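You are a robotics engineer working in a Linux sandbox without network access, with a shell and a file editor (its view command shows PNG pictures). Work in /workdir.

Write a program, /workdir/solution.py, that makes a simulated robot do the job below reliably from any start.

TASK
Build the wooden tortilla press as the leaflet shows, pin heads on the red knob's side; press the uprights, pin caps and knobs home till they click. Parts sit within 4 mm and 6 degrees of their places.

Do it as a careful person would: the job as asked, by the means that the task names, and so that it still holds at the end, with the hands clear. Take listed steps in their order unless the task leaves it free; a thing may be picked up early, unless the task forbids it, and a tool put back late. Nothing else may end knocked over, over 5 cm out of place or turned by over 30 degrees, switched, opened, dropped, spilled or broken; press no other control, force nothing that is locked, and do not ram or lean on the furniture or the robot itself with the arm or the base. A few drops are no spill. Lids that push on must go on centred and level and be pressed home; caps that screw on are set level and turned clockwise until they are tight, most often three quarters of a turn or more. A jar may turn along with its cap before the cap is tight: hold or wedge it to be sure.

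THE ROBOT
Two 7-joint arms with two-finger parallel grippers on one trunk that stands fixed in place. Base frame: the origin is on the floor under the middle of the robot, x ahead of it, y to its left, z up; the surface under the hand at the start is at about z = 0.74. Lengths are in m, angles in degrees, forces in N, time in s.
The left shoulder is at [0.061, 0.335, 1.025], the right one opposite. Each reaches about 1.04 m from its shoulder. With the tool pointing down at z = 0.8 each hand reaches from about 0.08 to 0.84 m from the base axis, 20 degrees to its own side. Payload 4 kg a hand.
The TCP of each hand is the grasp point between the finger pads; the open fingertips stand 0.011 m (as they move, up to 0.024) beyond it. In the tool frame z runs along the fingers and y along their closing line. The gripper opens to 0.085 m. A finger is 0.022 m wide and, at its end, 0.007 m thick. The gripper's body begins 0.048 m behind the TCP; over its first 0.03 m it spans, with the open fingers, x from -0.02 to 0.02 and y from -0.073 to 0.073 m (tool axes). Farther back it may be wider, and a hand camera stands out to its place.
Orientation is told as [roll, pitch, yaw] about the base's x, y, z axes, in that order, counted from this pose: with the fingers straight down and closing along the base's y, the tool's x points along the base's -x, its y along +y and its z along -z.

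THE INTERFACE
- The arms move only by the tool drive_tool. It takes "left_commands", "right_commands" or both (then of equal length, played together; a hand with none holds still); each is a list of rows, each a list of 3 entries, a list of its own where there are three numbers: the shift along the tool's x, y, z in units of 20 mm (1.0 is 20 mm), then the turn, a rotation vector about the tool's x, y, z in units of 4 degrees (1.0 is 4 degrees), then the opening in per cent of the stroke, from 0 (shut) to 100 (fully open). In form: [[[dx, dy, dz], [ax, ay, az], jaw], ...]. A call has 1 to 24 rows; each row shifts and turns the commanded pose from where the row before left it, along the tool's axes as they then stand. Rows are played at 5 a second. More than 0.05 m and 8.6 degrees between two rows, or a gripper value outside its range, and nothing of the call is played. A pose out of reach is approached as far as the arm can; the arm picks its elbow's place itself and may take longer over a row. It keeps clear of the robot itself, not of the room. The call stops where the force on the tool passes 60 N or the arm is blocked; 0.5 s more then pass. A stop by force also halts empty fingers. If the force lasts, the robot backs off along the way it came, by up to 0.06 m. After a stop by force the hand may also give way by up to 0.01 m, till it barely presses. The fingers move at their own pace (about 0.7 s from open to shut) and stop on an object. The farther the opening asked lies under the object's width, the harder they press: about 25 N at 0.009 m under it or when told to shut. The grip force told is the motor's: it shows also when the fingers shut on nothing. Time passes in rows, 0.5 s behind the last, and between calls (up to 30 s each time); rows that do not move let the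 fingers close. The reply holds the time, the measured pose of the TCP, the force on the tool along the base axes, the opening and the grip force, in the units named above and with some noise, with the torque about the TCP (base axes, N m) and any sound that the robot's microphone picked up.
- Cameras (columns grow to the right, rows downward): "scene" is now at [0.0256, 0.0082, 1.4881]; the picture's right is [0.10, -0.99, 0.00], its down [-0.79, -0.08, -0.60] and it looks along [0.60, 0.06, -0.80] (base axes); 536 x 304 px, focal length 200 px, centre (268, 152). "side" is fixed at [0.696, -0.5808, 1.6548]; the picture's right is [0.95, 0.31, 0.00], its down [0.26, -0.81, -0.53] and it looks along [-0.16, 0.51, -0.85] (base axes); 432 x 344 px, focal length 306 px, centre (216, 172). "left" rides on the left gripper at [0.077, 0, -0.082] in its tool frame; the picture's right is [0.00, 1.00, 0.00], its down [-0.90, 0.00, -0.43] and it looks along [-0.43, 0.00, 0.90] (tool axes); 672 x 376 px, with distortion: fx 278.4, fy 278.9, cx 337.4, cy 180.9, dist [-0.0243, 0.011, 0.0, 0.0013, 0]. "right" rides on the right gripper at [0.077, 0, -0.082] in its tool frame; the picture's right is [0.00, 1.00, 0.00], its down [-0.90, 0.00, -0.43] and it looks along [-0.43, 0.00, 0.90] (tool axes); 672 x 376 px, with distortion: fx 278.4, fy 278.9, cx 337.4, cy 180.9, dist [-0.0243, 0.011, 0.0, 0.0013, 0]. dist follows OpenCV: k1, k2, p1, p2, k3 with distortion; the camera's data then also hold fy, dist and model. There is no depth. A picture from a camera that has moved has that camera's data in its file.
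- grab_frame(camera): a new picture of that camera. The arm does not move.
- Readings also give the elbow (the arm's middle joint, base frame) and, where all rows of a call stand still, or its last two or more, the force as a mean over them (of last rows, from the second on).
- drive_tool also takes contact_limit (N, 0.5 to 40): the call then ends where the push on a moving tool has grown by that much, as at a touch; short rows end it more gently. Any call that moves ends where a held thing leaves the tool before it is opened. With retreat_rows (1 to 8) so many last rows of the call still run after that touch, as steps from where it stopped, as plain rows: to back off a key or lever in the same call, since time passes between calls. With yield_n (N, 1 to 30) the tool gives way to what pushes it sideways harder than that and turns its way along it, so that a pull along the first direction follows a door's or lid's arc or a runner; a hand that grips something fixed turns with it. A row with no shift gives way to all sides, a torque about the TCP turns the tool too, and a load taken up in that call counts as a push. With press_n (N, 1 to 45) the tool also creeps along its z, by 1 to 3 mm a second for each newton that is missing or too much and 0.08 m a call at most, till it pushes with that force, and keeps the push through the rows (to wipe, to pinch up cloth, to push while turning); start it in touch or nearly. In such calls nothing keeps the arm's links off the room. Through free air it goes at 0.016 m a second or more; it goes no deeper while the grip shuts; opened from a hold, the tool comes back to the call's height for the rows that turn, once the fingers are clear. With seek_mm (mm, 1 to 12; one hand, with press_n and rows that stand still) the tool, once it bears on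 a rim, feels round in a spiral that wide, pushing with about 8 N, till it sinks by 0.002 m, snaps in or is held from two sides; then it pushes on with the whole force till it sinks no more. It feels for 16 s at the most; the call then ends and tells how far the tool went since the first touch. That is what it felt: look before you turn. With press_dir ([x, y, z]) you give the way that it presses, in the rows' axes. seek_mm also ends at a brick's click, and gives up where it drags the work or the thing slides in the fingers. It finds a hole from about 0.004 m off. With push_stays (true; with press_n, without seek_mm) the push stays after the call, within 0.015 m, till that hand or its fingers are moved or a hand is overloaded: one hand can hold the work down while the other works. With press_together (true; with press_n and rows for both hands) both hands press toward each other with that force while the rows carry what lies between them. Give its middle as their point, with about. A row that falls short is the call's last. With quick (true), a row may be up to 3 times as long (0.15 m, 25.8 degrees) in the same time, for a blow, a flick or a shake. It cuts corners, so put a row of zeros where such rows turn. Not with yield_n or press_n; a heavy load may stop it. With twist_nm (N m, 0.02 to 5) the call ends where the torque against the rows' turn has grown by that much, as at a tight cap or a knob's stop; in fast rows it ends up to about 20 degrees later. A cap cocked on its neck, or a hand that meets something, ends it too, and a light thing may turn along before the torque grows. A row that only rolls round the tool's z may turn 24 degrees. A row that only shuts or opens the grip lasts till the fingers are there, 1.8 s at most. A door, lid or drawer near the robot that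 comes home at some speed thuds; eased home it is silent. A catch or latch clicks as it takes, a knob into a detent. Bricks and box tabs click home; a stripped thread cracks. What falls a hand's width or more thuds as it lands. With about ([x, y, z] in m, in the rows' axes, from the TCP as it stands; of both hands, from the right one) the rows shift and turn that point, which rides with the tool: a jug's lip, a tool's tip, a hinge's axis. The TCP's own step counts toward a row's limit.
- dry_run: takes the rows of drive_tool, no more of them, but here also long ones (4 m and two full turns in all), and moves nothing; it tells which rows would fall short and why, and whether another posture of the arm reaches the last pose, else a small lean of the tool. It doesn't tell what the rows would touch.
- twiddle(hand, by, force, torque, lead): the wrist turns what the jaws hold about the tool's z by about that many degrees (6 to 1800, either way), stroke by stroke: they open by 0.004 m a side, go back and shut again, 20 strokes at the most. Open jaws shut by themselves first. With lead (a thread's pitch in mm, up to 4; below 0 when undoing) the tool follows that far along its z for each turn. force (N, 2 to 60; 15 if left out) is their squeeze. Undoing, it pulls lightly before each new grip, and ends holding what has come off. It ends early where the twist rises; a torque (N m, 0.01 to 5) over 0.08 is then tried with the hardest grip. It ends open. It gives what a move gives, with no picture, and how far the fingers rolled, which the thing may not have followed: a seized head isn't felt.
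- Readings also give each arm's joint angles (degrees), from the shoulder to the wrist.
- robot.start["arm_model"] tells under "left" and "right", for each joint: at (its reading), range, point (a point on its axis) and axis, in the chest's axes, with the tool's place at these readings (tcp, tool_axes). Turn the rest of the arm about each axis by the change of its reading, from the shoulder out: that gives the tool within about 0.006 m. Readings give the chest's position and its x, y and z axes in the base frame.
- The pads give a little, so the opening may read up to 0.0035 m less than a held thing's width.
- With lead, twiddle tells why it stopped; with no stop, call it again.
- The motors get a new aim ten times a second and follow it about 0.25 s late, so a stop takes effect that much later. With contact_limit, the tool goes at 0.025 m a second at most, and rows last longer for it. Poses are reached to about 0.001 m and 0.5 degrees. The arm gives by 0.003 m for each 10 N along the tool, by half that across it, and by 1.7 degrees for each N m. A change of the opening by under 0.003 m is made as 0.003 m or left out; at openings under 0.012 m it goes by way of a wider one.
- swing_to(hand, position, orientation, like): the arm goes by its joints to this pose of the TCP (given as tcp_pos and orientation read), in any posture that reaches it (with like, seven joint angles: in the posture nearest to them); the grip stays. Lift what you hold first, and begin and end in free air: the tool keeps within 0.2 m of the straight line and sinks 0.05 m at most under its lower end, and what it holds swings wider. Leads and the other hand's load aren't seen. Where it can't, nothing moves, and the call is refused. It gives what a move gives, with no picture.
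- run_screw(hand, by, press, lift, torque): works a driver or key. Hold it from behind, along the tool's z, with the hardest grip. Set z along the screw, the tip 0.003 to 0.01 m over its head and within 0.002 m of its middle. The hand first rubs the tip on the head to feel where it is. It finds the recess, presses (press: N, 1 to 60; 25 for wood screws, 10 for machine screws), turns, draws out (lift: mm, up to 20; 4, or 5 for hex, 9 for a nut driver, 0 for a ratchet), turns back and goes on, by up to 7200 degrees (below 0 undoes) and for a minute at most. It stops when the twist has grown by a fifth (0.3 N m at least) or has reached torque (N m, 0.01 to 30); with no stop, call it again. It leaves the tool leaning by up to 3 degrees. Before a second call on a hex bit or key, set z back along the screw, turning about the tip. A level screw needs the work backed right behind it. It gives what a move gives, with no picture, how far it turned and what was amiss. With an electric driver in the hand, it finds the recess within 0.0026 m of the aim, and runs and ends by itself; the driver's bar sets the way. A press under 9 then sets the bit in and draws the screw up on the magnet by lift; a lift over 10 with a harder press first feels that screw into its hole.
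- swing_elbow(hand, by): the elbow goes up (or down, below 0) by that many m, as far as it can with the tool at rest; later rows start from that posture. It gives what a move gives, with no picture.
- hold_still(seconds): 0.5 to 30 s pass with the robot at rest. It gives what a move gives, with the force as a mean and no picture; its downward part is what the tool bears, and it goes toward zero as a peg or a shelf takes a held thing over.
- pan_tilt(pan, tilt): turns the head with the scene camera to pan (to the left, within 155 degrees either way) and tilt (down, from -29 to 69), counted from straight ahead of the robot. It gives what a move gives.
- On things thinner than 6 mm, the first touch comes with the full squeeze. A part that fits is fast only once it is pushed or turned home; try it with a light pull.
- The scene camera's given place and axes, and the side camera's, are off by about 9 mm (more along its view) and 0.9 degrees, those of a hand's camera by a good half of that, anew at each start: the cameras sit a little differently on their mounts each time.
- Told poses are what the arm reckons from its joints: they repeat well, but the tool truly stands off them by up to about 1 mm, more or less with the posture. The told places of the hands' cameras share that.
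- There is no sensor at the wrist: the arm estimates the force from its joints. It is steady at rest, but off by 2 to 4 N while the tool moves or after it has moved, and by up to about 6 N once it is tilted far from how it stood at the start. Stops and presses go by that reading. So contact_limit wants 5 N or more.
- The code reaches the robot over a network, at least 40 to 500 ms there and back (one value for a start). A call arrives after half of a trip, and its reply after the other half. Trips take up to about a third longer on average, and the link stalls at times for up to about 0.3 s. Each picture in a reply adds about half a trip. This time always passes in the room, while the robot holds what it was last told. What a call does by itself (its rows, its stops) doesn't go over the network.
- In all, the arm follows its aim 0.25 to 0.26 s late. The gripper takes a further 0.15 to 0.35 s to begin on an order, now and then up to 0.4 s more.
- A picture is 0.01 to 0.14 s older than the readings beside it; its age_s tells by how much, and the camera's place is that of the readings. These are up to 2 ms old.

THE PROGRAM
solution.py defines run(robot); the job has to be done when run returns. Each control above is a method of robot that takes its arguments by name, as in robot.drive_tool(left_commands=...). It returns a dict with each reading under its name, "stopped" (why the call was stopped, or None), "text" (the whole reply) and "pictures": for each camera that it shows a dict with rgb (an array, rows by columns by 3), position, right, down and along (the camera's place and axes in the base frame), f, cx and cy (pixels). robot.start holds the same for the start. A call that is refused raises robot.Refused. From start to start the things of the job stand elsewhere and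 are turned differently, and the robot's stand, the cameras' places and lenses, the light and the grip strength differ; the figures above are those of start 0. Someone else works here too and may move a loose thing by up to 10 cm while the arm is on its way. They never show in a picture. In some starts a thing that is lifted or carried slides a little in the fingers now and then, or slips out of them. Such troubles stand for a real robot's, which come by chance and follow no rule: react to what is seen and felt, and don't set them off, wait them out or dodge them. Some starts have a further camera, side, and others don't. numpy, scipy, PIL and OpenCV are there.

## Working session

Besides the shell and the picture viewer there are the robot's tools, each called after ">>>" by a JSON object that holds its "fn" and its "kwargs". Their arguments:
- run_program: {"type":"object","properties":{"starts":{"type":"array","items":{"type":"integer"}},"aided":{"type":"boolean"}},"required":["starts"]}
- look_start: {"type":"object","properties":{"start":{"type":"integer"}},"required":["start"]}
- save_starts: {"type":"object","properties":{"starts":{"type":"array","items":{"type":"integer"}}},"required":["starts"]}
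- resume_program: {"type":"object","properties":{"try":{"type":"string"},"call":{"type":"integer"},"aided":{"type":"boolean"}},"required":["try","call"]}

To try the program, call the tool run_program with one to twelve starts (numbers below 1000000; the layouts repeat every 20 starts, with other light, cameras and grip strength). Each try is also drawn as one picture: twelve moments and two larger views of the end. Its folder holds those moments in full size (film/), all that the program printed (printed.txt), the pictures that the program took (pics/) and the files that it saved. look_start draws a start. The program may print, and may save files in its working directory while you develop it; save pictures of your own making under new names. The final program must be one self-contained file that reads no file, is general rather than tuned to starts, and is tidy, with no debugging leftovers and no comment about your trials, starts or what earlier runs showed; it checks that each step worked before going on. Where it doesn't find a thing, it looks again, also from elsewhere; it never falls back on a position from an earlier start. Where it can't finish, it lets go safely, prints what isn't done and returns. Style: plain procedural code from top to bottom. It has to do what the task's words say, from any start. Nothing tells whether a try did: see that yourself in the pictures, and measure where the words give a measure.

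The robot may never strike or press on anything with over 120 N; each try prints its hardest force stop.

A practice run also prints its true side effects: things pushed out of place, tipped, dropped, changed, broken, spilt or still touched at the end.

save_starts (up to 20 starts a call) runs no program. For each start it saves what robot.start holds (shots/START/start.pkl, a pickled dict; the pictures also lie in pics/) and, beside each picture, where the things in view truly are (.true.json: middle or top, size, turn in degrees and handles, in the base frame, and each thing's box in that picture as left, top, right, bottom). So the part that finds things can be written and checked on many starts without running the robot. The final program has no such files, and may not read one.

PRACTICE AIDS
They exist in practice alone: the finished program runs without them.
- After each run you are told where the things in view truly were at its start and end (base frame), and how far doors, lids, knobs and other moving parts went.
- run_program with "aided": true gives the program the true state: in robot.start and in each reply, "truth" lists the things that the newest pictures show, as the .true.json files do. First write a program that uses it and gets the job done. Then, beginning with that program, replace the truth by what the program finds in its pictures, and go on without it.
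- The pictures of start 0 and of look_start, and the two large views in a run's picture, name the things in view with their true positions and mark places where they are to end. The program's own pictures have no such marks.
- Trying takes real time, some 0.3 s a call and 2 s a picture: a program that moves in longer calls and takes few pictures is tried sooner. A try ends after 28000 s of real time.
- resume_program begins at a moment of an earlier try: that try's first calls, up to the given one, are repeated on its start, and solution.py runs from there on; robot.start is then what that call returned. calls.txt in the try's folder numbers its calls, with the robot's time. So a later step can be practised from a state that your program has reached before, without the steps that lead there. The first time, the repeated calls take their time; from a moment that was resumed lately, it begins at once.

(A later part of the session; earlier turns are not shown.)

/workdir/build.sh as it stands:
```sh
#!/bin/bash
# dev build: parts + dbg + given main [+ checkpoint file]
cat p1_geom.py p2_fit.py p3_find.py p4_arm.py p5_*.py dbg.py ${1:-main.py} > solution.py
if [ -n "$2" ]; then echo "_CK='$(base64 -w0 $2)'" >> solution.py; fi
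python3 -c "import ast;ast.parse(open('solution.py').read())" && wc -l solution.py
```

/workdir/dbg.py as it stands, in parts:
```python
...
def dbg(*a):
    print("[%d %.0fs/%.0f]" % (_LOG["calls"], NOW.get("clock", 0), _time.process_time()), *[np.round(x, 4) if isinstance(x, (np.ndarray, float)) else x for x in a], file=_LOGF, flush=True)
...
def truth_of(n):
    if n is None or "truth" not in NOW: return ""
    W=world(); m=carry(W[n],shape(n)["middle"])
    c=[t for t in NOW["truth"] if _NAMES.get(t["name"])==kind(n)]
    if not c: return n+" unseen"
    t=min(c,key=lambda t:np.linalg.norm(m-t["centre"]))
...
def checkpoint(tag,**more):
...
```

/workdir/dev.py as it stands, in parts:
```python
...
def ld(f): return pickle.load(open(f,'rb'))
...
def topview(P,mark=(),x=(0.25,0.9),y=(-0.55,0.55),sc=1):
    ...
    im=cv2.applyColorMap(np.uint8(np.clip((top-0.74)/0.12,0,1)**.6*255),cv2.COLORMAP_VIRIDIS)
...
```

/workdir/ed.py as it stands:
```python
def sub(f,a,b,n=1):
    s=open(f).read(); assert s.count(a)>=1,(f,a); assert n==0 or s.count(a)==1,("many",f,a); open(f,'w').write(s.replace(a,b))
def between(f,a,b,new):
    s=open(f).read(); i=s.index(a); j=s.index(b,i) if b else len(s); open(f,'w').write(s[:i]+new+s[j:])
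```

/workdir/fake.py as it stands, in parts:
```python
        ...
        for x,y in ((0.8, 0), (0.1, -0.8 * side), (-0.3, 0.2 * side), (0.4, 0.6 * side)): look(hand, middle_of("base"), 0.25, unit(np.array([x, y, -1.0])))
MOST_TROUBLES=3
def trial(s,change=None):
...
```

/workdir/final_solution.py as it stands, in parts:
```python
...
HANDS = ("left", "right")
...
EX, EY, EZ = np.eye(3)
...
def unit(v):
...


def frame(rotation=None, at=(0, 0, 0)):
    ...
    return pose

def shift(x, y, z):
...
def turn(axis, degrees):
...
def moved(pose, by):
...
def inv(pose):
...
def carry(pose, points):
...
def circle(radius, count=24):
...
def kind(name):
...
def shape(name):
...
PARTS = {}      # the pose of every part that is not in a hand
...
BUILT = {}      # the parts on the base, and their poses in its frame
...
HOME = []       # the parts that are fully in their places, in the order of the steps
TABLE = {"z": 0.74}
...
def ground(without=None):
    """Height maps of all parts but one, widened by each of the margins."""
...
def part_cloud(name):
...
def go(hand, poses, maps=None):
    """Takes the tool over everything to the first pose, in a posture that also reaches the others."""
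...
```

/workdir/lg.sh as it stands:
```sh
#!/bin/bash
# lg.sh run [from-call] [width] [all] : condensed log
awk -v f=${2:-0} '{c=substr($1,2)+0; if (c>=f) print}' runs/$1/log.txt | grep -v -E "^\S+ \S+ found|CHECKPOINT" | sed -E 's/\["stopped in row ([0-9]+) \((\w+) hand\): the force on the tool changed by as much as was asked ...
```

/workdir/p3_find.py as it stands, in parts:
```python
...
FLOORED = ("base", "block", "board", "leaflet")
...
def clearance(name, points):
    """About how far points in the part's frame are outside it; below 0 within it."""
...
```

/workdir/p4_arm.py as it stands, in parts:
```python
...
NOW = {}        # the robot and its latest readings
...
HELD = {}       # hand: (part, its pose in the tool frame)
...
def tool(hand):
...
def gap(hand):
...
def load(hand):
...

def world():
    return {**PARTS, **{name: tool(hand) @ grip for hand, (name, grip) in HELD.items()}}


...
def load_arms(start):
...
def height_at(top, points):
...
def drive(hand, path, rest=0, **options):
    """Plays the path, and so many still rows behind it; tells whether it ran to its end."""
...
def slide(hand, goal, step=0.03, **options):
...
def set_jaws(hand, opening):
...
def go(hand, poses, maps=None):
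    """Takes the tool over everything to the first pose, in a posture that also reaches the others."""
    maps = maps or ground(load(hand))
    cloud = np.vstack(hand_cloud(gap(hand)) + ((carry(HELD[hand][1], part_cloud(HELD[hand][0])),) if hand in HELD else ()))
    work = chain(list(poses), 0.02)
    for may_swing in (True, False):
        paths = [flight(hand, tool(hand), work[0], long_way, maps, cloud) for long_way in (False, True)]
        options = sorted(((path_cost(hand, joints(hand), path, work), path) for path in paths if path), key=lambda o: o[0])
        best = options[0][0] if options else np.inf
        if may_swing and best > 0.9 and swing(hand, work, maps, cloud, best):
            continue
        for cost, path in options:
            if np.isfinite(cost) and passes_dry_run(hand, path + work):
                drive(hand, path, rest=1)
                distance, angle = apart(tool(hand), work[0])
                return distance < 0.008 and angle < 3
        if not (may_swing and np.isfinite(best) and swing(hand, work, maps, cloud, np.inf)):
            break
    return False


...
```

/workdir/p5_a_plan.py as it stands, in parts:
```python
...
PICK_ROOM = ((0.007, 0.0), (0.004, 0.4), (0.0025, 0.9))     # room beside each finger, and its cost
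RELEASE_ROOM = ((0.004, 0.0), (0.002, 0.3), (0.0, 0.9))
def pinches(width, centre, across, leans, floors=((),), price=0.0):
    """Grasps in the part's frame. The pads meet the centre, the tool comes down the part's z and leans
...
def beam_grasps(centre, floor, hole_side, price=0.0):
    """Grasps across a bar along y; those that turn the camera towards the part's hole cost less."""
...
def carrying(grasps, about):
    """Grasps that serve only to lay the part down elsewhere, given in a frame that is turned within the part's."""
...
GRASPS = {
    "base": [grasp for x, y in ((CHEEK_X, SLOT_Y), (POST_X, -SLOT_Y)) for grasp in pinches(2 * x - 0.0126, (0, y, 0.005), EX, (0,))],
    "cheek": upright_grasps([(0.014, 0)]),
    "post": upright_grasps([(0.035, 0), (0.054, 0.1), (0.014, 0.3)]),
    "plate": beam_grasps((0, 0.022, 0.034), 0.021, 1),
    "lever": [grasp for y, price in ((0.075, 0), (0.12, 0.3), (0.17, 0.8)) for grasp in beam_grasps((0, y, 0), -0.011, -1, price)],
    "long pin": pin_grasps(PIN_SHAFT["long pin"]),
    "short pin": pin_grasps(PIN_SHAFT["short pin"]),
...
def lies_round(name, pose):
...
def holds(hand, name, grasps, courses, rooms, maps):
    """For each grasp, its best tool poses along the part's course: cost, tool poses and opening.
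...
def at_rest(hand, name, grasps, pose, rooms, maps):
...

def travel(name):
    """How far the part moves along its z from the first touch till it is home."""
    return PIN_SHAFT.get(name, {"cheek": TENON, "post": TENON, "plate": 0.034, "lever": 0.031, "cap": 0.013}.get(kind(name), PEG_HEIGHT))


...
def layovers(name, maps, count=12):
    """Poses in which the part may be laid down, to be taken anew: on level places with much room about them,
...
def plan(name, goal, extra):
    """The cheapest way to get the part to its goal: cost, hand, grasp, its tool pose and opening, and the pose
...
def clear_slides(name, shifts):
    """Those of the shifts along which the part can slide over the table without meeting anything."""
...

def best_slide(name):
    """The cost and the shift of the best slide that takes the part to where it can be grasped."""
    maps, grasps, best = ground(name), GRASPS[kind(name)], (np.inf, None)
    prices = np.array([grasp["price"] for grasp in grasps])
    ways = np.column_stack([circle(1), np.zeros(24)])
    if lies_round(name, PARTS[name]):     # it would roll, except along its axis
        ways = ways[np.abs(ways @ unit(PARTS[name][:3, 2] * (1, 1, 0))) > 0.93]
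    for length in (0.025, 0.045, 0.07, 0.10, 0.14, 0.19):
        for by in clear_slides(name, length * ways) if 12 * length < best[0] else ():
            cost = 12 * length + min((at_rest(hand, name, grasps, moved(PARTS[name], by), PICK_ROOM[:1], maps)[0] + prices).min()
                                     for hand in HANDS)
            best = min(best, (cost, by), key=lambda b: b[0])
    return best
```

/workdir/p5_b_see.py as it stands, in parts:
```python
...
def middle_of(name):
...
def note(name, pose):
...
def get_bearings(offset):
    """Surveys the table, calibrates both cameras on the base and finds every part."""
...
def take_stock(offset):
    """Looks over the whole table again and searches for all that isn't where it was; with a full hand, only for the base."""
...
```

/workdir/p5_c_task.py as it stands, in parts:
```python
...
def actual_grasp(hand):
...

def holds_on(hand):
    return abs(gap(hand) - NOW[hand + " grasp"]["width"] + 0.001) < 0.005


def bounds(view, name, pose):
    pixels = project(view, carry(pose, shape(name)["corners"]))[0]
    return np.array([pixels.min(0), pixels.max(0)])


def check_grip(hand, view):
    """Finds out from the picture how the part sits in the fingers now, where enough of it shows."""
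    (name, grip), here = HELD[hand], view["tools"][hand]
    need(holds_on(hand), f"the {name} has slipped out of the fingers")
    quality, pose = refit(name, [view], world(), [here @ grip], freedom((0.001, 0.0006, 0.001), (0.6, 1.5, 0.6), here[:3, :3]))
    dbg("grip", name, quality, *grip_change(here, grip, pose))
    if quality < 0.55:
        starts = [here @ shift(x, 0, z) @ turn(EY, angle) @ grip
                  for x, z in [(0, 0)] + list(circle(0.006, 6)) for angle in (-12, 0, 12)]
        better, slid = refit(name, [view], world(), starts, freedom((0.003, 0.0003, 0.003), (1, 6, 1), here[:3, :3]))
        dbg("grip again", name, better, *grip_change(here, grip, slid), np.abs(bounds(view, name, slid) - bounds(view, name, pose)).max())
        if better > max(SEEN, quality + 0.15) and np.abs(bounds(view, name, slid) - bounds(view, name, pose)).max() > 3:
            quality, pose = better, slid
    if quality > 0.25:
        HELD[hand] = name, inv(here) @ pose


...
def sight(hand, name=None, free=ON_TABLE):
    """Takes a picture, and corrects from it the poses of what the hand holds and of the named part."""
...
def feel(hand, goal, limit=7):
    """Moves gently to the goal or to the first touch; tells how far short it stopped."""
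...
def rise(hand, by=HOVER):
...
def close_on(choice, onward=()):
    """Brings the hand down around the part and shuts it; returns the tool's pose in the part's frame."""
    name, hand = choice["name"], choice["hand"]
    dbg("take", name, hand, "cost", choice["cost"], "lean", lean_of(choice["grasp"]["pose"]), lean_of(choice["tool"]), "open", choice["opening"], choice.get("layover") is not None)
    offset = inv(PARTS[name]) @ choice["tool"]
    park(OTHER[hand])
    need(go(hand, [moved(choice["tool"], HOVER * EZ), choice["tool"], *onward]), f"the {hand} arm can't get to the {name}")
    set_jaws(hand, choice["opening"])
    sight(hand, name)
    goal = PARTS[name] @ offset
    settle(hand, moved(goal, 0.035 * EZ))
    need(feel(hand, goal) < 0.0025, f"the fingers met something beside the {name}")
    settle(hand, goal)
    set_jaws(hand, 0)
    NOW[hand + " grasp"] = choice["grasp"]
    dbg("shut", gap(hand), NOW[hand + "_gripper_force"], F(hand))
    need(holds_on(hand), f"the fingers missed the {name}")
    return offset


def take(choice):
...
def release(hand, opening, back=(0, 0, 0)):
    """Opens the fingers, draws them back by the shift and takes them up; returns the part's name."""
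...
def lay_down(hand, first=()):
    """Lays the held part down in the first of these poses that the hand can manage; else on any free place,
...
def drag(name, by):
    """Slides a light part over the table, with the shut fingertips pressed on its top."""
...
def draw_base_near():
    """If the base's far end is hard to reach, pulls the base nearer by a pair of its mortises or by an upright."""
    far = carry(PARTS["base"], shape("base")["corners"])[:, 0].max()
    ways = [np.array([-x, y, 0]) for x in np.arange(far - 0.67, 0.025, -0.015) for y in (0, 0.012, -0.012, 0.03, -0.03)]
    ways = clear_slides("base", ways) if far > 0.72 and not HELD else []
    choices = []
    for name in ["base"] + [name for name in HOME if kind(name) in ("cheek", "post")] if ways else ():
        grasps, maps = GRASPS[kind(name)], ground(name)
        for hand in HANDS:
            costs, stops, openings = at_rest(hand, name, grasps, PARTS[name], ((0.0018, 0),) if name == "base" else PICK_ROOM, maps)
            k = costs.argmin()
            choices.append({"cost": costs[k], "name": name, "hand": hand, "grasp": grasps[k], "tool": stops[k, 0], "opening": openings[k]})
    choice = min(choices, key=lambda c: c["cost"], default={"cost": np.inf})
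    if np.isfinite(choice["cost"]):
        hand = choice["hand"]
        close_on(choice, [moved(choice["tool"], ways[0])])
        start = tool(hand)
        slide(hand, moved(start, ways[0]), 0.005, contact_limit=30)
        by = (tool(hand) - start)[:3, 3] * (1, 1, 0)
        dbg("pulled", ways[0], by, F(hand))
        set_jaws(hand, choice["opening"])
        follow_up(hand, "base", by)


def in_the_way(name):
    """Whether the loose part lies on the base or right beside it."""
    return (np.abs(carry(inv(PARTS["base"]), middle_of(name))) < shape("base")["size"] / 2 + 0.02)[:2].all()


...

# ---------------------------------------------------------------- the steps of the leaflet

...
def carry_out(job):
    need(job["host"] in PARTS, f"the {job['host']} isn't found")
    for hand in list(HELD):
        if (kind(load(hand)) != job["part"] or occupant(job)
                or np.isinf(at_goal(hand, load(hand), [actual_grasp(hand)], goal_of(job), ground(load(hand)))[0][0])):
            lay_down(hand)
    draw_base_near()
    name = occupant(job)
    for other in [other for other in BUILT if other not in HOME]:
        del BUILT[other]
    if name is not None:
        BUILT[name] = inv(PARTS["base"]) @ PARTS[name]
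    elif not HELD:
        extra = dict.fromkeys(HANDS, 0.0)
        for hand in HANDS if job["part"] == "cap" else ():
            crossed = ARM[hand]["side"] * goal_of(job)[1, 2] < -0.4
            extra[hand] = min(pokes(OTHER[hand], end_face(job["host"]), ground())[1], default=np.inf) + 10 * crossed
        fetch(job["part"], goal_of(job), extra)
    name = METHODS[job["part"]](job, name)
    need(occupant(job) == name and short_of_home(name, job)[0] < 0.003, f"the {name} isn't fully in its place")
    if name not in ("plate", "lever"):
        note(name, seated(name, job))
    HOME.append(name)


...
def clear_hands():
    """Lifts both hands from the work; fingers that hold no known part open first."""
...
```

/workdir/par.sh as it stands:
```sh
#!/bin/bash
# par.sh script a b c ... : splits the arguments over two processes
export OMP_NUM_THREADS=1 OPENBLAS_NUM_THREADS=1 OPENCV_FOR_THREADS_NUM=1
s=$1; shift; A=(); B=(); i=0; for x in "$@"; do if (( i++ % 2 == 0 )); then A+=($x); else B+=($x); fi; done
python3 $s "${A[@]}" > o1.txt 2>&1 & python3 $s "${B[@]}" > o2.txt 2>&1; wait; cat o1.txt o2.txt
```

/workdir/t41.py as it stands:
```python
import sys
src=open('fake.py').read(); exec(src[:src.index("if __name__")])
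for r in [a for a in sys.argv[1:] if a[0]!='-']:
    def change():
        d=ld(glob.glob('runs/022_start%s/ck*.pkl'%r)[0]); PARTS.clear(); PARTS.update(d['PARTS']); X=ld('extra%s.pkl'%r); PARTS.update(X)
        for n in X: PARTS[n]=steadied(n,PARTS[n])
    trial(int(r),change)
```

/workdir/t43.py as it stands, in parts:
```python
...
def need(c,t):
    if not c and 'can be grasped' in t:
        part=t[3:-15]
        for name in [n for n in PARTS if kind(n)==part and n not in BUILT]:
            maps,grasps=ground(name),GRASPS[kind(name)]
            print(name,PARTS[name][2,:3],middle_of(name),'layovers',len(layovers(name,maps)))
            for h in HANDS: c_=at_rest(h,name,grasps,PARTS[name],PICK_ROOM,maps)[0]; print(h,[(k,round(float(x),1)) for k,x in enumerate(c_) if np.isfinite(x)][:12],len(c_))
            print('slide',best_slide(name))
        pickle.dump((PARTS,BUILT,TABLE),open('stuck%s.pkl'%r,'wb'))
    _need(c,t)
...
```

```bash
cd /workdir && cat > e.py <<'EOF'
from ed import *
sub('p5_a_plan.py','''    "lever": [grasp for y, price in ((0.075, 0), (0.12, 0.3), (0.17, 0.8)) for grasp in beam_grasps((0, y, 0), -0.011, -1, price)],
''','''    "lever": ([grasp for y, price in ((0.075, 0), (0.12, 0.3), (0.17, 0.8)) for grasp in beam_grasps((0, y, 0), -0.011, -1, price)]
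              + [grasp for y in (0.12, 0.09, 0.15) for roll in (90, -90)
                 for grasp in carrying(pinches(0.026, (0, y, 0.0105), EX, (0,), price=20 * abs(y - 0.12)), turn(EY, roll))]),
''')
sub('p5_a_plan.py','''def travel(''','''def easiest(name, rooms=PICK_ROOM):
    """The cheapest way to take hold of the part, whatever comes of it."""
    grasps, maps, choices = GRASPS[kind(name)], ground(name), []
    for hand in HANDS:
        costs, stops, openings = at_rest(hand, name, grasps, PARTS[name], rooms, maps)
        choices += [{"cost": cost + grasp["price"], "name": name, "hand": hand, "grasp": grasp, "tool": stop[0], "opening": opening}
                    for cost, grasp, stop, opening in zip(costs, grasps, stops, openings)]
    return min(choices, key=lambda choice: choice["cost"])


def travel(''')
between('p5_c_task.py','''    choices = []
    for name in ["base"] +''','''    if np.isfinite(choice["cost"]):
        hand = choice["hand"]''','''    handles = ["base"] + [name for name in HOME if kind(name) in ("cheek", "post")] if ways else []
    choice = min((easiest(name, ((0.0018, 0),) if name == "base" else PICK_ROOM) for name in handles),
                 key=lambda c: c["cost"], default={"cost": np.inf})
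''')
between('p5_c_task.py','def in_the_way(','''# ---------------------------------------------------------------- the steps''','''def turn_up(choice):
    """Turns the lever up from its side: it is set on one edge, past its balance, and wiped over by the upper finger."""
    name, hand = choice["name"], choice["hand"]
    up = np.sign(PARTS[name][2, 0])
    edge = np.array([-0.012 * up, 0, -0.013])
    take(choice)
    maps = ground(name)
    for pose in layovers(name, maps):
        tipped, back = pose @ frame(at=edge) @ turn(EY, -40 * up) @ frame(at=-edge), 0.035 * up * pose[:3, 0]
        (cost,), ((_, goal),), (opening,) = holds(hand, name, [actual_grasp(hand)], np.array([[moved(tipped, back), tipped]]), RELEASE_ROOM[:2], maps)
        if np.isfinite(cost) and go(hand, [moved(goal, 0.03 * EZ), goal, moved(goal, back)], maps):
            feel(hand, moved(goal, -0.0005 * EZ), 5)
            release(hand, opening, back)
            note(name, pose)
            sight(hand, name)
            return
    need(False, f"there is no room to turn the {name} up")


def unblock(name, goal):
    """Where no grasp serves: turns the lever up, lays elsewhere what lies close to the part or to its goal, or nudges the part."""
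    choice = easiest(name)
    if name == "lever" and np.isfinite(choice["cost"]) and not choice["grasp"]["final"]:
        return turn_up(choice)
    spots, near = (goal[None, :3, 3], 0.15) if np.isfinite(choice["cost"]) else (carry(PARTS[name], part_cloud(name)), 0.04)
    others = [(clearance(other, carry(inv(PARTS[other]), spots)).min(), other) for other in PARTS
              if other != name and other not in BUILT and other not in FLOORED]
    for choice in (easiest(other) for distance, other in sorted(others) if distance < near):
        if np.isfinite(choice["cost"]):
            take(choice)
            return lay_down(choice["hand"])
    ways = clear_slides(name, 0.04 * slide_ways(name))
    need(ways, f"the {name} can't be grasped")
    drag(name, ways[len(ways) // 2])


def in_the_way(name):
    """Whether the loose part lies on the base or right beside it."""
    return (np.abs(carry(inv(PARTS["base"]), middle_of(name))) < shape("base")["size"] / 2 + 0.02)[:2].all()


def fetch(part, goal, extra):
    """Gets a part of this kind into a hand, gripped so that it can go to its goal."""
    for _ in range(6):
        names = [name for name in PARTS if kind(name) == part and name not in BUILT]
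        need(names, f"no {part} is found")
        choice = min((plan(name, goal, extra) for name in names), key=lambda o: (o["cost"] - 5 * in_the_way(o["name"]), o["pick"]))
        (cost, by), name = min((best_slide(name), name) for name in names) if choice["pick"] > 2.5 else ((np.inf, None), None)
        if cost + 2 < choice["pick"]:
            drag(name, np.array(by))
        elif np.isinf(choice["cost"]):
            unblock(choice["name"], goal)
        else:
            take(choice)
            if choice["layover"] is None:
                return
            lay_down(choice["hand"], [choice["layover"]])
    need(False, f"no good grip on a {part} is found")


''')
between('p5_a_plan.py','def best_slide(',None,'''def slide_ways(name):
    """The directions in which the part can be slid; a round one on its side would roll, except along its axis."""
    ways = np.column_stack([circle(1), np.zeros(24)])
    return ways[np.abs(ways @ unit(PARTS[name][:3, 2] * (1, 1, 0))) > 0.93] if lies_round(name, PARTS[name]) else ways


def best_slide(name):
    """The cost and the shift of the best slide that takes the part to where it can be grasped."""
    maps, grasps, best = ground(name), GRASPS[kind(name)], (np.inf, ())
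    prices = np.array([grasp["price"] for grasp in grasps])
    for length in (0.025, 0.045, 0.07, 0.10, 0.14, 0.19):
        for by in clear_slides(name, length * slide_ways(name)) if 12 * length < best[0] else ():
            cost = min((at_rest(hand, name, grasps, moved(PARTS[name], by), PICK_ROOM[:1], maps)[0] + prices).min() for hand in HANDS)
            best = min(best, (cost + 12 * length, tuple(by)))
    return best
''')
sub('p5_c_task.py','choice.get("layover") is not None','choice.get("layover") is not None')
EOF
python3 e.py; sed -i 's/^MOST_TROUBLES=3/MOST_TROUBLES=2/' fake.py;  timeout 500 ./par.sh t41.py 11 12 14 16 | cut -c1-300
```

```text
START 11     drag cheek 2 [ 0.135 -0.036  0.   ]
    drag post 2 [-0.035  0.02   0.   ]
    drag post 2 [-0.035 -0.02   0.   ]
    drag post 2 [-0.035  0.02   0.   ]
    drag post 2 [-0.035 -0.02   0.   ]
    drag post 2 [-0.035  0.02   0.   ]
Trouble: no good grip on a post is found
    TROUBLE no good grip on a post is found
    drag post 2 [-0.01  -0.039  0.   ]
    drag post 2 [0.   0.04 0.  ]
    drag post 2 [ 0.01  -0.039  0.   ]
Trouble: no hand can get to the post 2
    TROUBLE no hand can get to the post 2
Not done: post, lever, short pin, cap, green knob
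  t=580 cpu=60 calls=345 swings=1/1 | lch:0.2 DRAG lch:2.3L lch:0.6 lpl:0.6 rlo:3.3L rlo:1.1 lca:2.9 rre:0.2 rpo:2.1L rpo:0.8 lsh:3.4 DRAG DRAG DRAG DRAG DRAG DRAG DRAG DRAG
START 14     drag cheek 1 [ 0.022 -0.013  0.   ]
    drag cheek 2 [ 0.018 -0.018  0.   ]
    drag post 1 [-0.1  0.   0. ]
The press is built.
  t=748 cpu=64 calls=415 swings=3/1 | DRAG rch:1.1 DRAG rch:2.2L rch:0.8 lpl:0.5 rsh:1.0 rlo:2.0 lca:3.0 lre:2.0 rpo:2.3L rpo:0.6 DRAG lpo:3.3L lpo:1.0 lle:1.6 rle:0.7 rsh:1.3 lca:2.9 rgr:0.3 | refused
START 12     drag cap 2 [ 0.012 -0.043  0.   ]
    drag red knob [-0.087  0.05   0.   ]
Trouble: the cap 1 can't be grasped
    TROUBLE the cap 1 can't be grasped
Trouble: the cap 1 can't be grasped
    TROUBLE the cap 1 can't be grasped
Not done: cap, green knob
  t=658 cpu=77 calls=378 swings=2/0 | lch:0.2 rch:2.8L rch:1.3 lpl:0.4 rlo:4.7L rlo:1.6 DRAG lca:3.9 DRAG rre:2.7L rre:0.3 rpo:1.7L rpo:0.4 rsh:0.3 rpo:3.6L rpo:0.7 lle:0.4 lsh:1.2 | refused
START 16     drag cheek 1 [0.039 0.022 0.   ]
The press is built.
  t=709 cpu=76 calls=391 swings=5/0 | lba:0.2 rch:3.1L rch:0.7 DRAG rch:2.9L rch:1.3 lpl:0.5 rlo:1.8 lca:3.5 rre:1.1 rpo:0.2 rpo:2.8L rpo:1.0 lle:0.3 lle:0.5 rsh:1.3 lca:4.0 rgr:0.2 | refused
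```

```bash
cd /workdir && sed -i "s/if not c and 'can be grasped' in t:/if not c and 'be grasped' in t:/; s/part=t\[3:-15\]/part=kind(t[4:-17])/" t43.py && python3 t43.py 12 | cut -c1-200 && cat > t44.py <<'EOF'
exec(open('dev.py').read())
P,B,T=ld('stuck12.pkl'); TABLE.update(T); cv2.imwrite('pics/a.png',topview(P,['cap 1'],x=(.35,.75),y=(-.35,.25),sc=2))
EOF
python3 t44.py
```

```text
START 12     drag cap 2 [ 0.012 -0.043  0.   ]
    drag red knob [-0.087  0.05   0.   ]
cap 1 [ 0.  0. -1.] [0.568 0.046 0.78 ] layovers 156
left [] 54
right [] 54
slide (inf, ())
Trouble: the cap 1 can't be grasped
    TROUBLE the cap 1 can't be grasped
Not done: cap, green knob
  t=616 cpu=83 calls=351 swings=2/0 | lch:0.2 rch:2.8L rch:1.3 lpl:0.4 rlo:4.7L rlo:1.6 DRAG lca:3.9 DRAG rre:2.7L rre:0.3 rpo:1.7L rpo:0.4 rsh:0.3 rpo:3.6L rpo:0.7 lle:0.4 lsh:1.2 | refused
```

```bash
cd /workdir && cat > e.py <<'EOF'
from ed import *
sub('p5_c_task.py','''def holds_on(hand):
    return abs(gap(hand) - NOW[hand + " grasp"]["width"] + 0.001) < 0.005


''','')
sub('p4_arm.py','''def world():''','''def holds_on(hand):
    return abs(gap(hand) - NOW[hand + " grasp"]["width"] + 0.001) < 0.005


def check_hold(hand):
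    need(hand not in HELD or holds_on(hand), f"the {load(hand)} has slipped out of the fingers")


def world():''')
sub('p5_c_task.py','''need(holds_on(hand), f"the {name} has slipped out of the fingers")''','check_hold(hand)',0)
sub('p4_arm.py','''                drive(hand, path, rest=1)
''','''                drive(hand, path, rest=1)
                check_hold(hand)
''')
sub('p4_arm.py','''    for may_swing in (True, False):
''','''    for may_swing in (True, False):
        check_hold(hand)
''')
sub('p5_a_plan.py','''    for length in (0.025, 0.045, 0.07, 0.10, 0.14, 0.19):
        for by in clear_slides(name, length * slide_ways(name)) if 12 * length < best[0] else ():
''','''    under = carry(PARTS[name], part_cloud(name))[:, 2].min()
    for length in (0.025, 0.045, 0.07, 0.10, 0.14, 0.19):
        for by in clear_slides(name, length * slide_ways(name)) if 12 * length < best[0] else ():
            if height_at(maps[0], middle_of(name) + np.outer((0.5, 1, 1.2), by)).min() < under - 0.008:
                continue
''')
sub('p5_c_task.py','''    for choice in (easiest(other) for distance, other in sorted(others) if distance < near):
        if np.isfinite(choice["cost"]):
            take(choice)
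            return lay_down(choice["hand"])
    ways = clear_slides(name, 0.04 * slide_ways(name))
    need(ways, f"the {name} can't be grasped")
    drag(name, ways[len(ways) // 2])


def in_the_way(name):
    """Whether the loose part lies on the base or right beside it."""
    return (np.abs(carry(inv(PARTS["base"]), middle_of(name))) < shape("base")["size"] / 2 + 0.02)[:2].all()
''','''    if not any(set_aside(other) for distance, other in sorted(others) if distance < near):
        ways = clear_slides(name, 0.04 * slide_ways(name))
        need(ways, f"the {name} can't be grasped")
        drag(name, ways[len(ways) // 2])


def on_base(name):
    """Whether the part lies on the base, or leans on it."""
    points = carry(inv(PARTS["base"]) @ PARTS[name], part_cloud(name))
    return ((np.abs(points) < shape("base")["size"] / 2)[:, :2].all(1) & (points[:, 2] > -0.003)).mean() > 0.1
''')
sub('p5_c_task.py','''def unblock(''','''def set_aside(name):
    """Lays the part on a free place, if it can be grasped."""
    choice = easiest(name)
    if np.isfinite(choice["cost"]):
        take(choice)
        lay_down(choice["hand"])
    return np.isfinite(choice["cost"])


def unblock(''')
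sub('p5_c_task.py','5 * in_the_way(o["name"])','9 * on_base(o["name"])')
sub('p5_c_task.py','''        if other != name and other not in BUILT and other not in FLOORED]''','''        if other != name]''') if 0 else None
sub('p5_c_task.py','''for other in PARTS
              if other != name and other not in BUILT and other not in FLOORED]''','''for other in loose_parts() if other != name]''')
sub('p5_c_task.py','''        names = [name for name in PARTS if kind(name) == part and name not in BUILT]''','''        names = [name for name in loose_parts() if kind(name) == part]''')
sub('p5_c_task.py','''def turn_up(''','''def loose_parts():
    return [name for name in PARTS if name not in BUILT and name not in FLOORED]


def turn_up(''')
sub('p5_c_task.py','''    elif not HELD:
        extra =''','''    elif not HELD:
        for other in [other for other in loose_parts() if kind(other) != job["part"] and on_base(other)]:
            set_aside(other)
        extra =''')
EOF
python3 e.py; timeout 500 ./par.sh t41.py 12 16 | cut -c1-300
cat > main_lever.py <<'EOF'
def run(robot):
    NOW.update(robot.start, robot=robot); load_arms(robot.start)
    get_bearings(0)
    for roll in (70, -70):
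        try:
            ch = easiest("lever"); hand = ch["hand"]; take(ch); P = world()["lever"]
            for z in (0, .02, .04):
                Q = moved(P @ turn(EY, roll) @ inv(HELD[hand][1]), z * EZ)
                if go(hand, [Q]): break
            del HELD[hand]; set_jaws(hand, 0.04); slide(hand, tool(hand) @ shift(0, 0, -0.05)); rise(hand)
            take_stock(0); checkpoint("side"); dbg("LEVER", PARTS["lever"][2, :3], truth_of("lever"))
            if abs(PARTS["lever"][2, 0]) > 0.7:
                if np.isinf(easiest("lever")["cost"]): drag("lever", np.array(best_slide("lever")[1]))
                unblock("lever", PARTS["base"]); dbg("LEVER after", PARTS["lever"][2, :3], truth_of("lever"))
        except RuntimeError as e:
            dbg("TROUBLE", e); clear_hands(); take_stock(0); dbg("LEVER then", PARTS["lever"][2, :3], truth_of("lever"))
EOF
./build.sh main_lever.py
```

```text
START 12     drag red knob [-0.097  0.026  0.   ]
    drag cap 2 [ 0.012 -0.043  0.   ]
The press is built.
  t=760 cpu=93 calls=426 swings=4/2 | lca:0.5 lch:0.5 rba:0.3 rch:2.6L rch:0.7 lpl:0.6 rlo:4.3L rlo:1.3 lca:2.8 DRAG rre:2.6L rre:0.3 rpo:1.8L rpo:0.5 rsh:0.3 rpo:2.7L rpo:0.8 lle:1.1 lsh:1.4 DRAG lca:3.5 lgr:0.3 | refused
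START 16     drag cheek 1 [0.039 0.022 0.   ]
The press is built.
  t=709 cpu=69 calls=391 swings=5/0 | lba:0.2 rch:3.1L rch:0.7 DRAG rch:2.9L rch:1.3 lpl:0.5 rlo:1.8 lca:3.5 rre:1.1 rpo:0.2 rpo:2.8L rpo:1.0 lle:0.3 lle:0.5 rsh:1.3 lca:4.0 rgr:0.2 | refused
2410 solution.py
```

>>> {"fn": "run_program", "kwargs": {"starts": [16,13], "aided": true}}

```text
start 16: the program ran to its end; ended at 315 s after 180 calls; force stops 0; side effects: none; picture: runs/024_start16/film.png
truly, at the start (base frame, m): tortilla press base middle [0.624, 0.0, 0.756], turned -100.0 degrees; long pin middle [0.562, -0.348, 0.802], turned -94.0 degrees; short pin middle [0.558, -0.404, 0.79], turned -94.0 degrees; press plate middle [0.583, 0.324, 0.769], turned -2.0 degrees; press lever middle [0.59, 0.179, 0.765], turned -83.0 degrees; hinge cheek middle [0.729, -0.179, 0.749], turned -121.0 degrees; hinge cheek middle [0.705, -0.391, 0.749], turned -148.0 degrees; lever post middle [0.669, -0.163, 0.749], turned -170.0 degrees; lever post middle [0.633, -0.41, 0.798], turned -94.0 degrees; pin cap middle [0.566, -0.292, 0.776], turned -94.0 degrees; pin cap middle [0.571, -0.235, 0.776], turned -94.0 degrees; small red knob middle [0.504, -0.26, 0.782], turned -94.0 degrees; large green knob middle [0.496, -0.365, 0.786], turned -94.0 degrees; socket block middle [0.569, -0.32, 0.754], turned -94.0 degrees; parts board middle [0.579, 0.284, 0.743], turned -83.0 degrees
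truly, at the end (base frame, m): tortilla press base middle [0.624, 0.0, 0.756], turned -100.0 degrees; long pin middle [0.562, -0.348, 0.802], turned -94.0 degrees; short pin middle [0.558, -0.404, 0.79], turned -94.0 degrees; press plate middle [0.583, 0.324, 0.769], turned -2.0 degrees; press lever middle [0.585, 0.199, 0.765], turned -93.0 degrees; hinge cheek middle [0.729, -0.179, 0.749], turned -121.0 degrees; hinge cheek middle [0.705, -0.391, 0.749], turned -148.0 degrees; lever post middle [0.669, -0.163, 0.749], turned -170.0 degrees; lever post middle [0.633, -0.41, 0.798], turned -94.0 degrees; pin cap middle [0.566, -0.292, 0.776], turned -94.0 degrees; pin cap middle [0.571, -0.235, 0.776], turned -94.0 degrees; small red knob middle [0.504, -0.26, 0.782], turned -94.0 degrees; large green knob middle [0.496, -0.365, 0.786], turned -94.0 degrees; socket block middle [0.569, -0.32, 0.754], turned -94.0 degrees

start 13: the program crashed; ended at 360 s after 189 calls; force stops 0; side effects: none; picture: runs/024_start13/film.png
truly, at the start (base frame, m): tortilla press base middle [0.48, -0.012, 0.756], turned -88.0 degrees; long pin middle [0.47, -0.338, 0.802], turned -90.0 degrees; short pin middle [0.47, -0.395, 0.79], turned -90.0 degrees; press plate middle [0.48, 0.308, 0.769], turned -81.0 degrees; press lever middle [0.455, 0.144, 0.765], turned -76.0 degrees; hinge cheek middle [0.608, -0.351, 0.749], turned 131.0 degrees; hinge cheek middle [0.628, -0.236, 0.749], turned 117.0 degrees; lever post middle [0.574, -0.166, 0.749], turned 150.0 degrees; lever post middle [0.641, -0.405, 0.749], turned -3.0 degrees; pin cap middle [0.47, -0.282, 0.776], turned -90.0 degrees; pin cap middle [0.47, -0.225, 0.776], turned -90.0 degrees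; small red knob middle [0.405, -0.255, 0.782], turned -90.0 degrees; large green knob middle [0.405, -0.36, 0.786], turned -90.0 degrees; socket block middle [0.475, -0.31, 0.754], turned -90.0 degrees; parts board middle [0.472, 0.272, 0.743], turned -77.0 degrees; leaflet middle [0.797, 0.079, 0.873], turned -88.0 degrees
truly, at the end (base frame, m): tortilla press base middle [0.48, -0.012, 0.756], turned -88.0 degrees; long pin middle [0.47, -0.338, 0.802], turned -90.0 degrees; short pin middle [0.47, -0.395, 0.79], turned -90.0 degrees; press plate middle [0.48, 0.308, 0.769], turned -81.0 degrees; press lever middle [0.46, 0.157, 0.765], turned -84.0 degrees; hinge cheek middle [0.608, -0.351, 0.749], turned 131.0 degrees; hinge cheek middle [0.628, -0.236, 0.749], turned 117.0 degrees; lever post middle [0.574, -0.166, 0.749], turned 150.0 degrees; lever post middle [0.641, -0.405, 0.749], turned -3.0 degrees; pin cap middle [0.47, -0.282, 0.776], turned -90.0 degrees; pin cap middle [0.47, -0.225, 0.776], turned -90.0 degrees; small red knob middle [0.405, -0.255, 0.782], turned -90.0 degrees; large green knob middle [0.405, -0.36, 0.786], turned -90.0 degrees; parts board middle [0.472, 0.272, 0.743], turned -77.0 degrees; socket block middle [0.475, -0.31, 0.754], turned -90.0 degrees; leaflet middle [0.797, 0.079, 0.873], turned -88.0 degrees
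Traceback (most recent call last):
  File "solution.py", line 2405, in run
    take_stock(0); checkpoint("side"); dbg("LEVER", PARTS["lever"][2, :3], truth_of("lever"))
                                                    ~~~~~^^^^^^^^^
KeyError: 'lever'
```

```bash
cd /workdir; for s in 16 13; do echo == $s; ./lg.sh 024_start$s 60 170 ; done
```

```text
== 16
[70 125s/64] take lever left cost 0.5279 lean 15 15 open 0.038 False
[142 262s/78] make out lever [0.5892 0.1994 0.758 ] [0.91 0.91 0.91 0.9 0.9 0.9 ]
[142 262s/78] hunted lever 0.9148 lever err [-0.2 0.5 -0.7] tilt 0/0
[142 262s/78] LEVER [0.0133 -0.0008 0.9999] lever err [-0.2 0.5 -0.7] tilt 0/0
[142 262s/78] take lever left cost inf lean 30 30 open 0.024 False
[151 282s/79] {'contact_limit': 7} [touch 7]
[151 282s/79] TROUBLE the fingers met something beside the lever
[180 315s/84] LEVER then [-0.0169 0.0012 0.9999] lever err [0.7 0.9 0.6] tilt 0/0
== 13
[68 121s/61] take lever left cost 0.1794 lean 0 1 open 0.038 False
[90 187s/63] {} ['left hand out of reach, approached as far as the arm can: row 2 (row 2: joint 6 at its end (1 is at the shoulder); short by 0.023 m and 0.0 degrees)']
[91 188s/63] {} ['left hand out of reach, approached as far as the arm can: row 2 (row 2: joint 6 at its end (1 is at the shoulder); short by 0.014 m and 1.0 degrees)']
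[93 192s/64] swing_elbow {'hand': 'left', 'by': 0.2} ['left hand out of reach, approached as far as the arm can: row 1']
[94 193s/64] swing_elbow {'hand': 'left', 'by': 0.2} ['left hand out of reach, approached as far as the arm can: row 1']
[95 195s/65] swing_elbow {'hand': 'left', 'by': 0.2} ['left hand out of reach, approached as far as the arm can: row 1']
[96 197s/66] swing_elbow {'hand': 'left', 'by': 0.2} ['left hand out of reach, approached as far as the arm can: row 1']
[97 199s/67] swing_elbow {'hand': 'left', 'by': 0.2} ['left hand out of reach, approached as far as the arm can: row 1']
[98 201s/68] swing_elbow {'hand': 'left', 'by': 0.2} ['left hand out of reach, approached as far as the arm can: row 1']
[99 203s/69] swing_elbow {'hand': 'left', 'by': 0.2} ['left hand out of reach, approached as far as the arm can: row 1']
[108 216s/73] confirm long pin 0.5079 [0.7 0.1]
[112 224s/74] swing_elbow {'hand': 'left', 'by': 0.2} ['left hand out of reach, approached as far as the arm can: row 1']
[113 226s/75] swing_elbow {'hand': 'left', 'by': 0.2} ['left hand out of reach, approached as far as the arm can: row 1']
[114 228s/76] swing_elbow {'hand': 'left', 'by': 0.2} ['left hand out of reach, approached as far as the arm can: row 1']
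[115 230s/77] swing_elbow {'hand': 'left', 'by': 0.2} ['left hand out of reach, approached as far as the arm can: row 1']
[116 232s/78] swing_elbow {'hand': 'left', 'by': 0.2} ['left hand out of reach, approached as far as the arm can: row 1']
[117 234s/79] swing_elbow {'hand': 'left', 'by': 0.2} ['left hand out of reach, approached as far as the arm can: row 1']
[118 237s/81] swing_elbow {'hand': 'left', 'by': 0.2} ['left hand out of reach, approached as far as the arm can: row 1']
[119 239s/82] swing_elbow {'hand': 'left', 'by': 0.2} ['left hand out of reach, approached as far as the arm can: row 1']
[120 241s/83] swing_elbow {'hand': 'left', 'by': 0.2} ['left hand out of reach, approached as far as the arm can: row 1']
[121 243s/84] swing_elbow {'hand': 'left', 'by': 0.2} ['left hand out of reach, approached as far as the arm can: row 1']
[122 245s/85] swing_elbow {'hand': 'left', 'by': 0.2} ['left hand out of reach, approached as far as the arm can: row 1']
[123 247s/86] swing_elbow {'hand': 'left', 'by': 0.2} ['left hand out of reach, approached as far as the arm can: row 1']
[124 249s/87] swing_elbow {'hand': 'left', 'by': 0.2} ['left hand out of reach, approached as far as the arm can: row 1']
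[125 251s/88] swing_elbow {'hand': 'left', 'by': 0.2} ['left hand out of reach, approached as far as the arm can: row 1']
[126 253s/89] swing_elbow {'hand': 'left', 'by': 0.2} ['left hand out of reach, approached as far as the arm can: row 1']
[127 255s/90] swing_elbow {'hand': 'left', 'by': 0.2} ['left hand out of reach, approached as far as the arm can: row 1']
[128 257s/92] swing_elbow {'hand': 'left', 'by': 0.2} ['left hand out of reach, approached as far as the arm can: row 1']
[129 259s/93] swing_elbow {'hand': 'left', 'by': 0.2} ['left hand out of reach, approached as far as the arm can: row 1']
[130 261s/94] swing_elbow {'hand': 'left', 'by': 0.2} ['left hand out of reach, approached as far as the arm can: row 1']
[131 264s/95] swing_elbow {'hand': 'left', 'by': 0.2} ['left hand out of reach, approached as far as the arm can: row 1']
[145 285s/100] make out lever [0.409 -0.2551 0.8078] [0.17 0.15 0.15 0.13 0.13 0.12]
[146 290s/101] swing_elbow {'hand': 'left', 'by': 0.2} ['left hand out of reach, approached as far as the arm can: row 1']
[147 292s/102] swing_elbow {'hand': 'left', 'by': 0.2} ['left hand out of reach, approached as far as the arm can: row 1']
[148 294s/102] swing_elbow {'hand': 'left', 'by': 0.2} ['left hand out of reach, approached as far as the arm can: row 1']
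[149 296s/103] swing_elbow {'hand': 'left', 'by': 0.2} ['left hand out of reach, approached as far as the arm can: row 1']
[166 317s/109] make out lever [0.473 -0.335 0.8711] [0.26 0.25 0.24 0.22 0.22 0.21]
[167 324s/110] swing_elbow {'hand': 'left', 'by': 0.2} ['left hand out of reach, approached as far as the arm can: row 1']
[168 326s/111] swing_elbow {'hand': 'left', 'by': 0.2} ['left hand out of reach, approached as far as the arm can: row 1']
[169 328s/113] swing_elbow {'hand': 'left', 'by': 0.2} ['left hand out of reach, approached as far as the arm can: row 1']
[170 330s/114] swing_elbow {'hand': 'left', 'by': 0.2} ['left hand out of reach, approached as far as the arm can: row 1']
[189 360s/120] make out lever [0.4783 -0.395 0.8468] [0.04 0.03 0.02 0.02 0.02 0.01]
```

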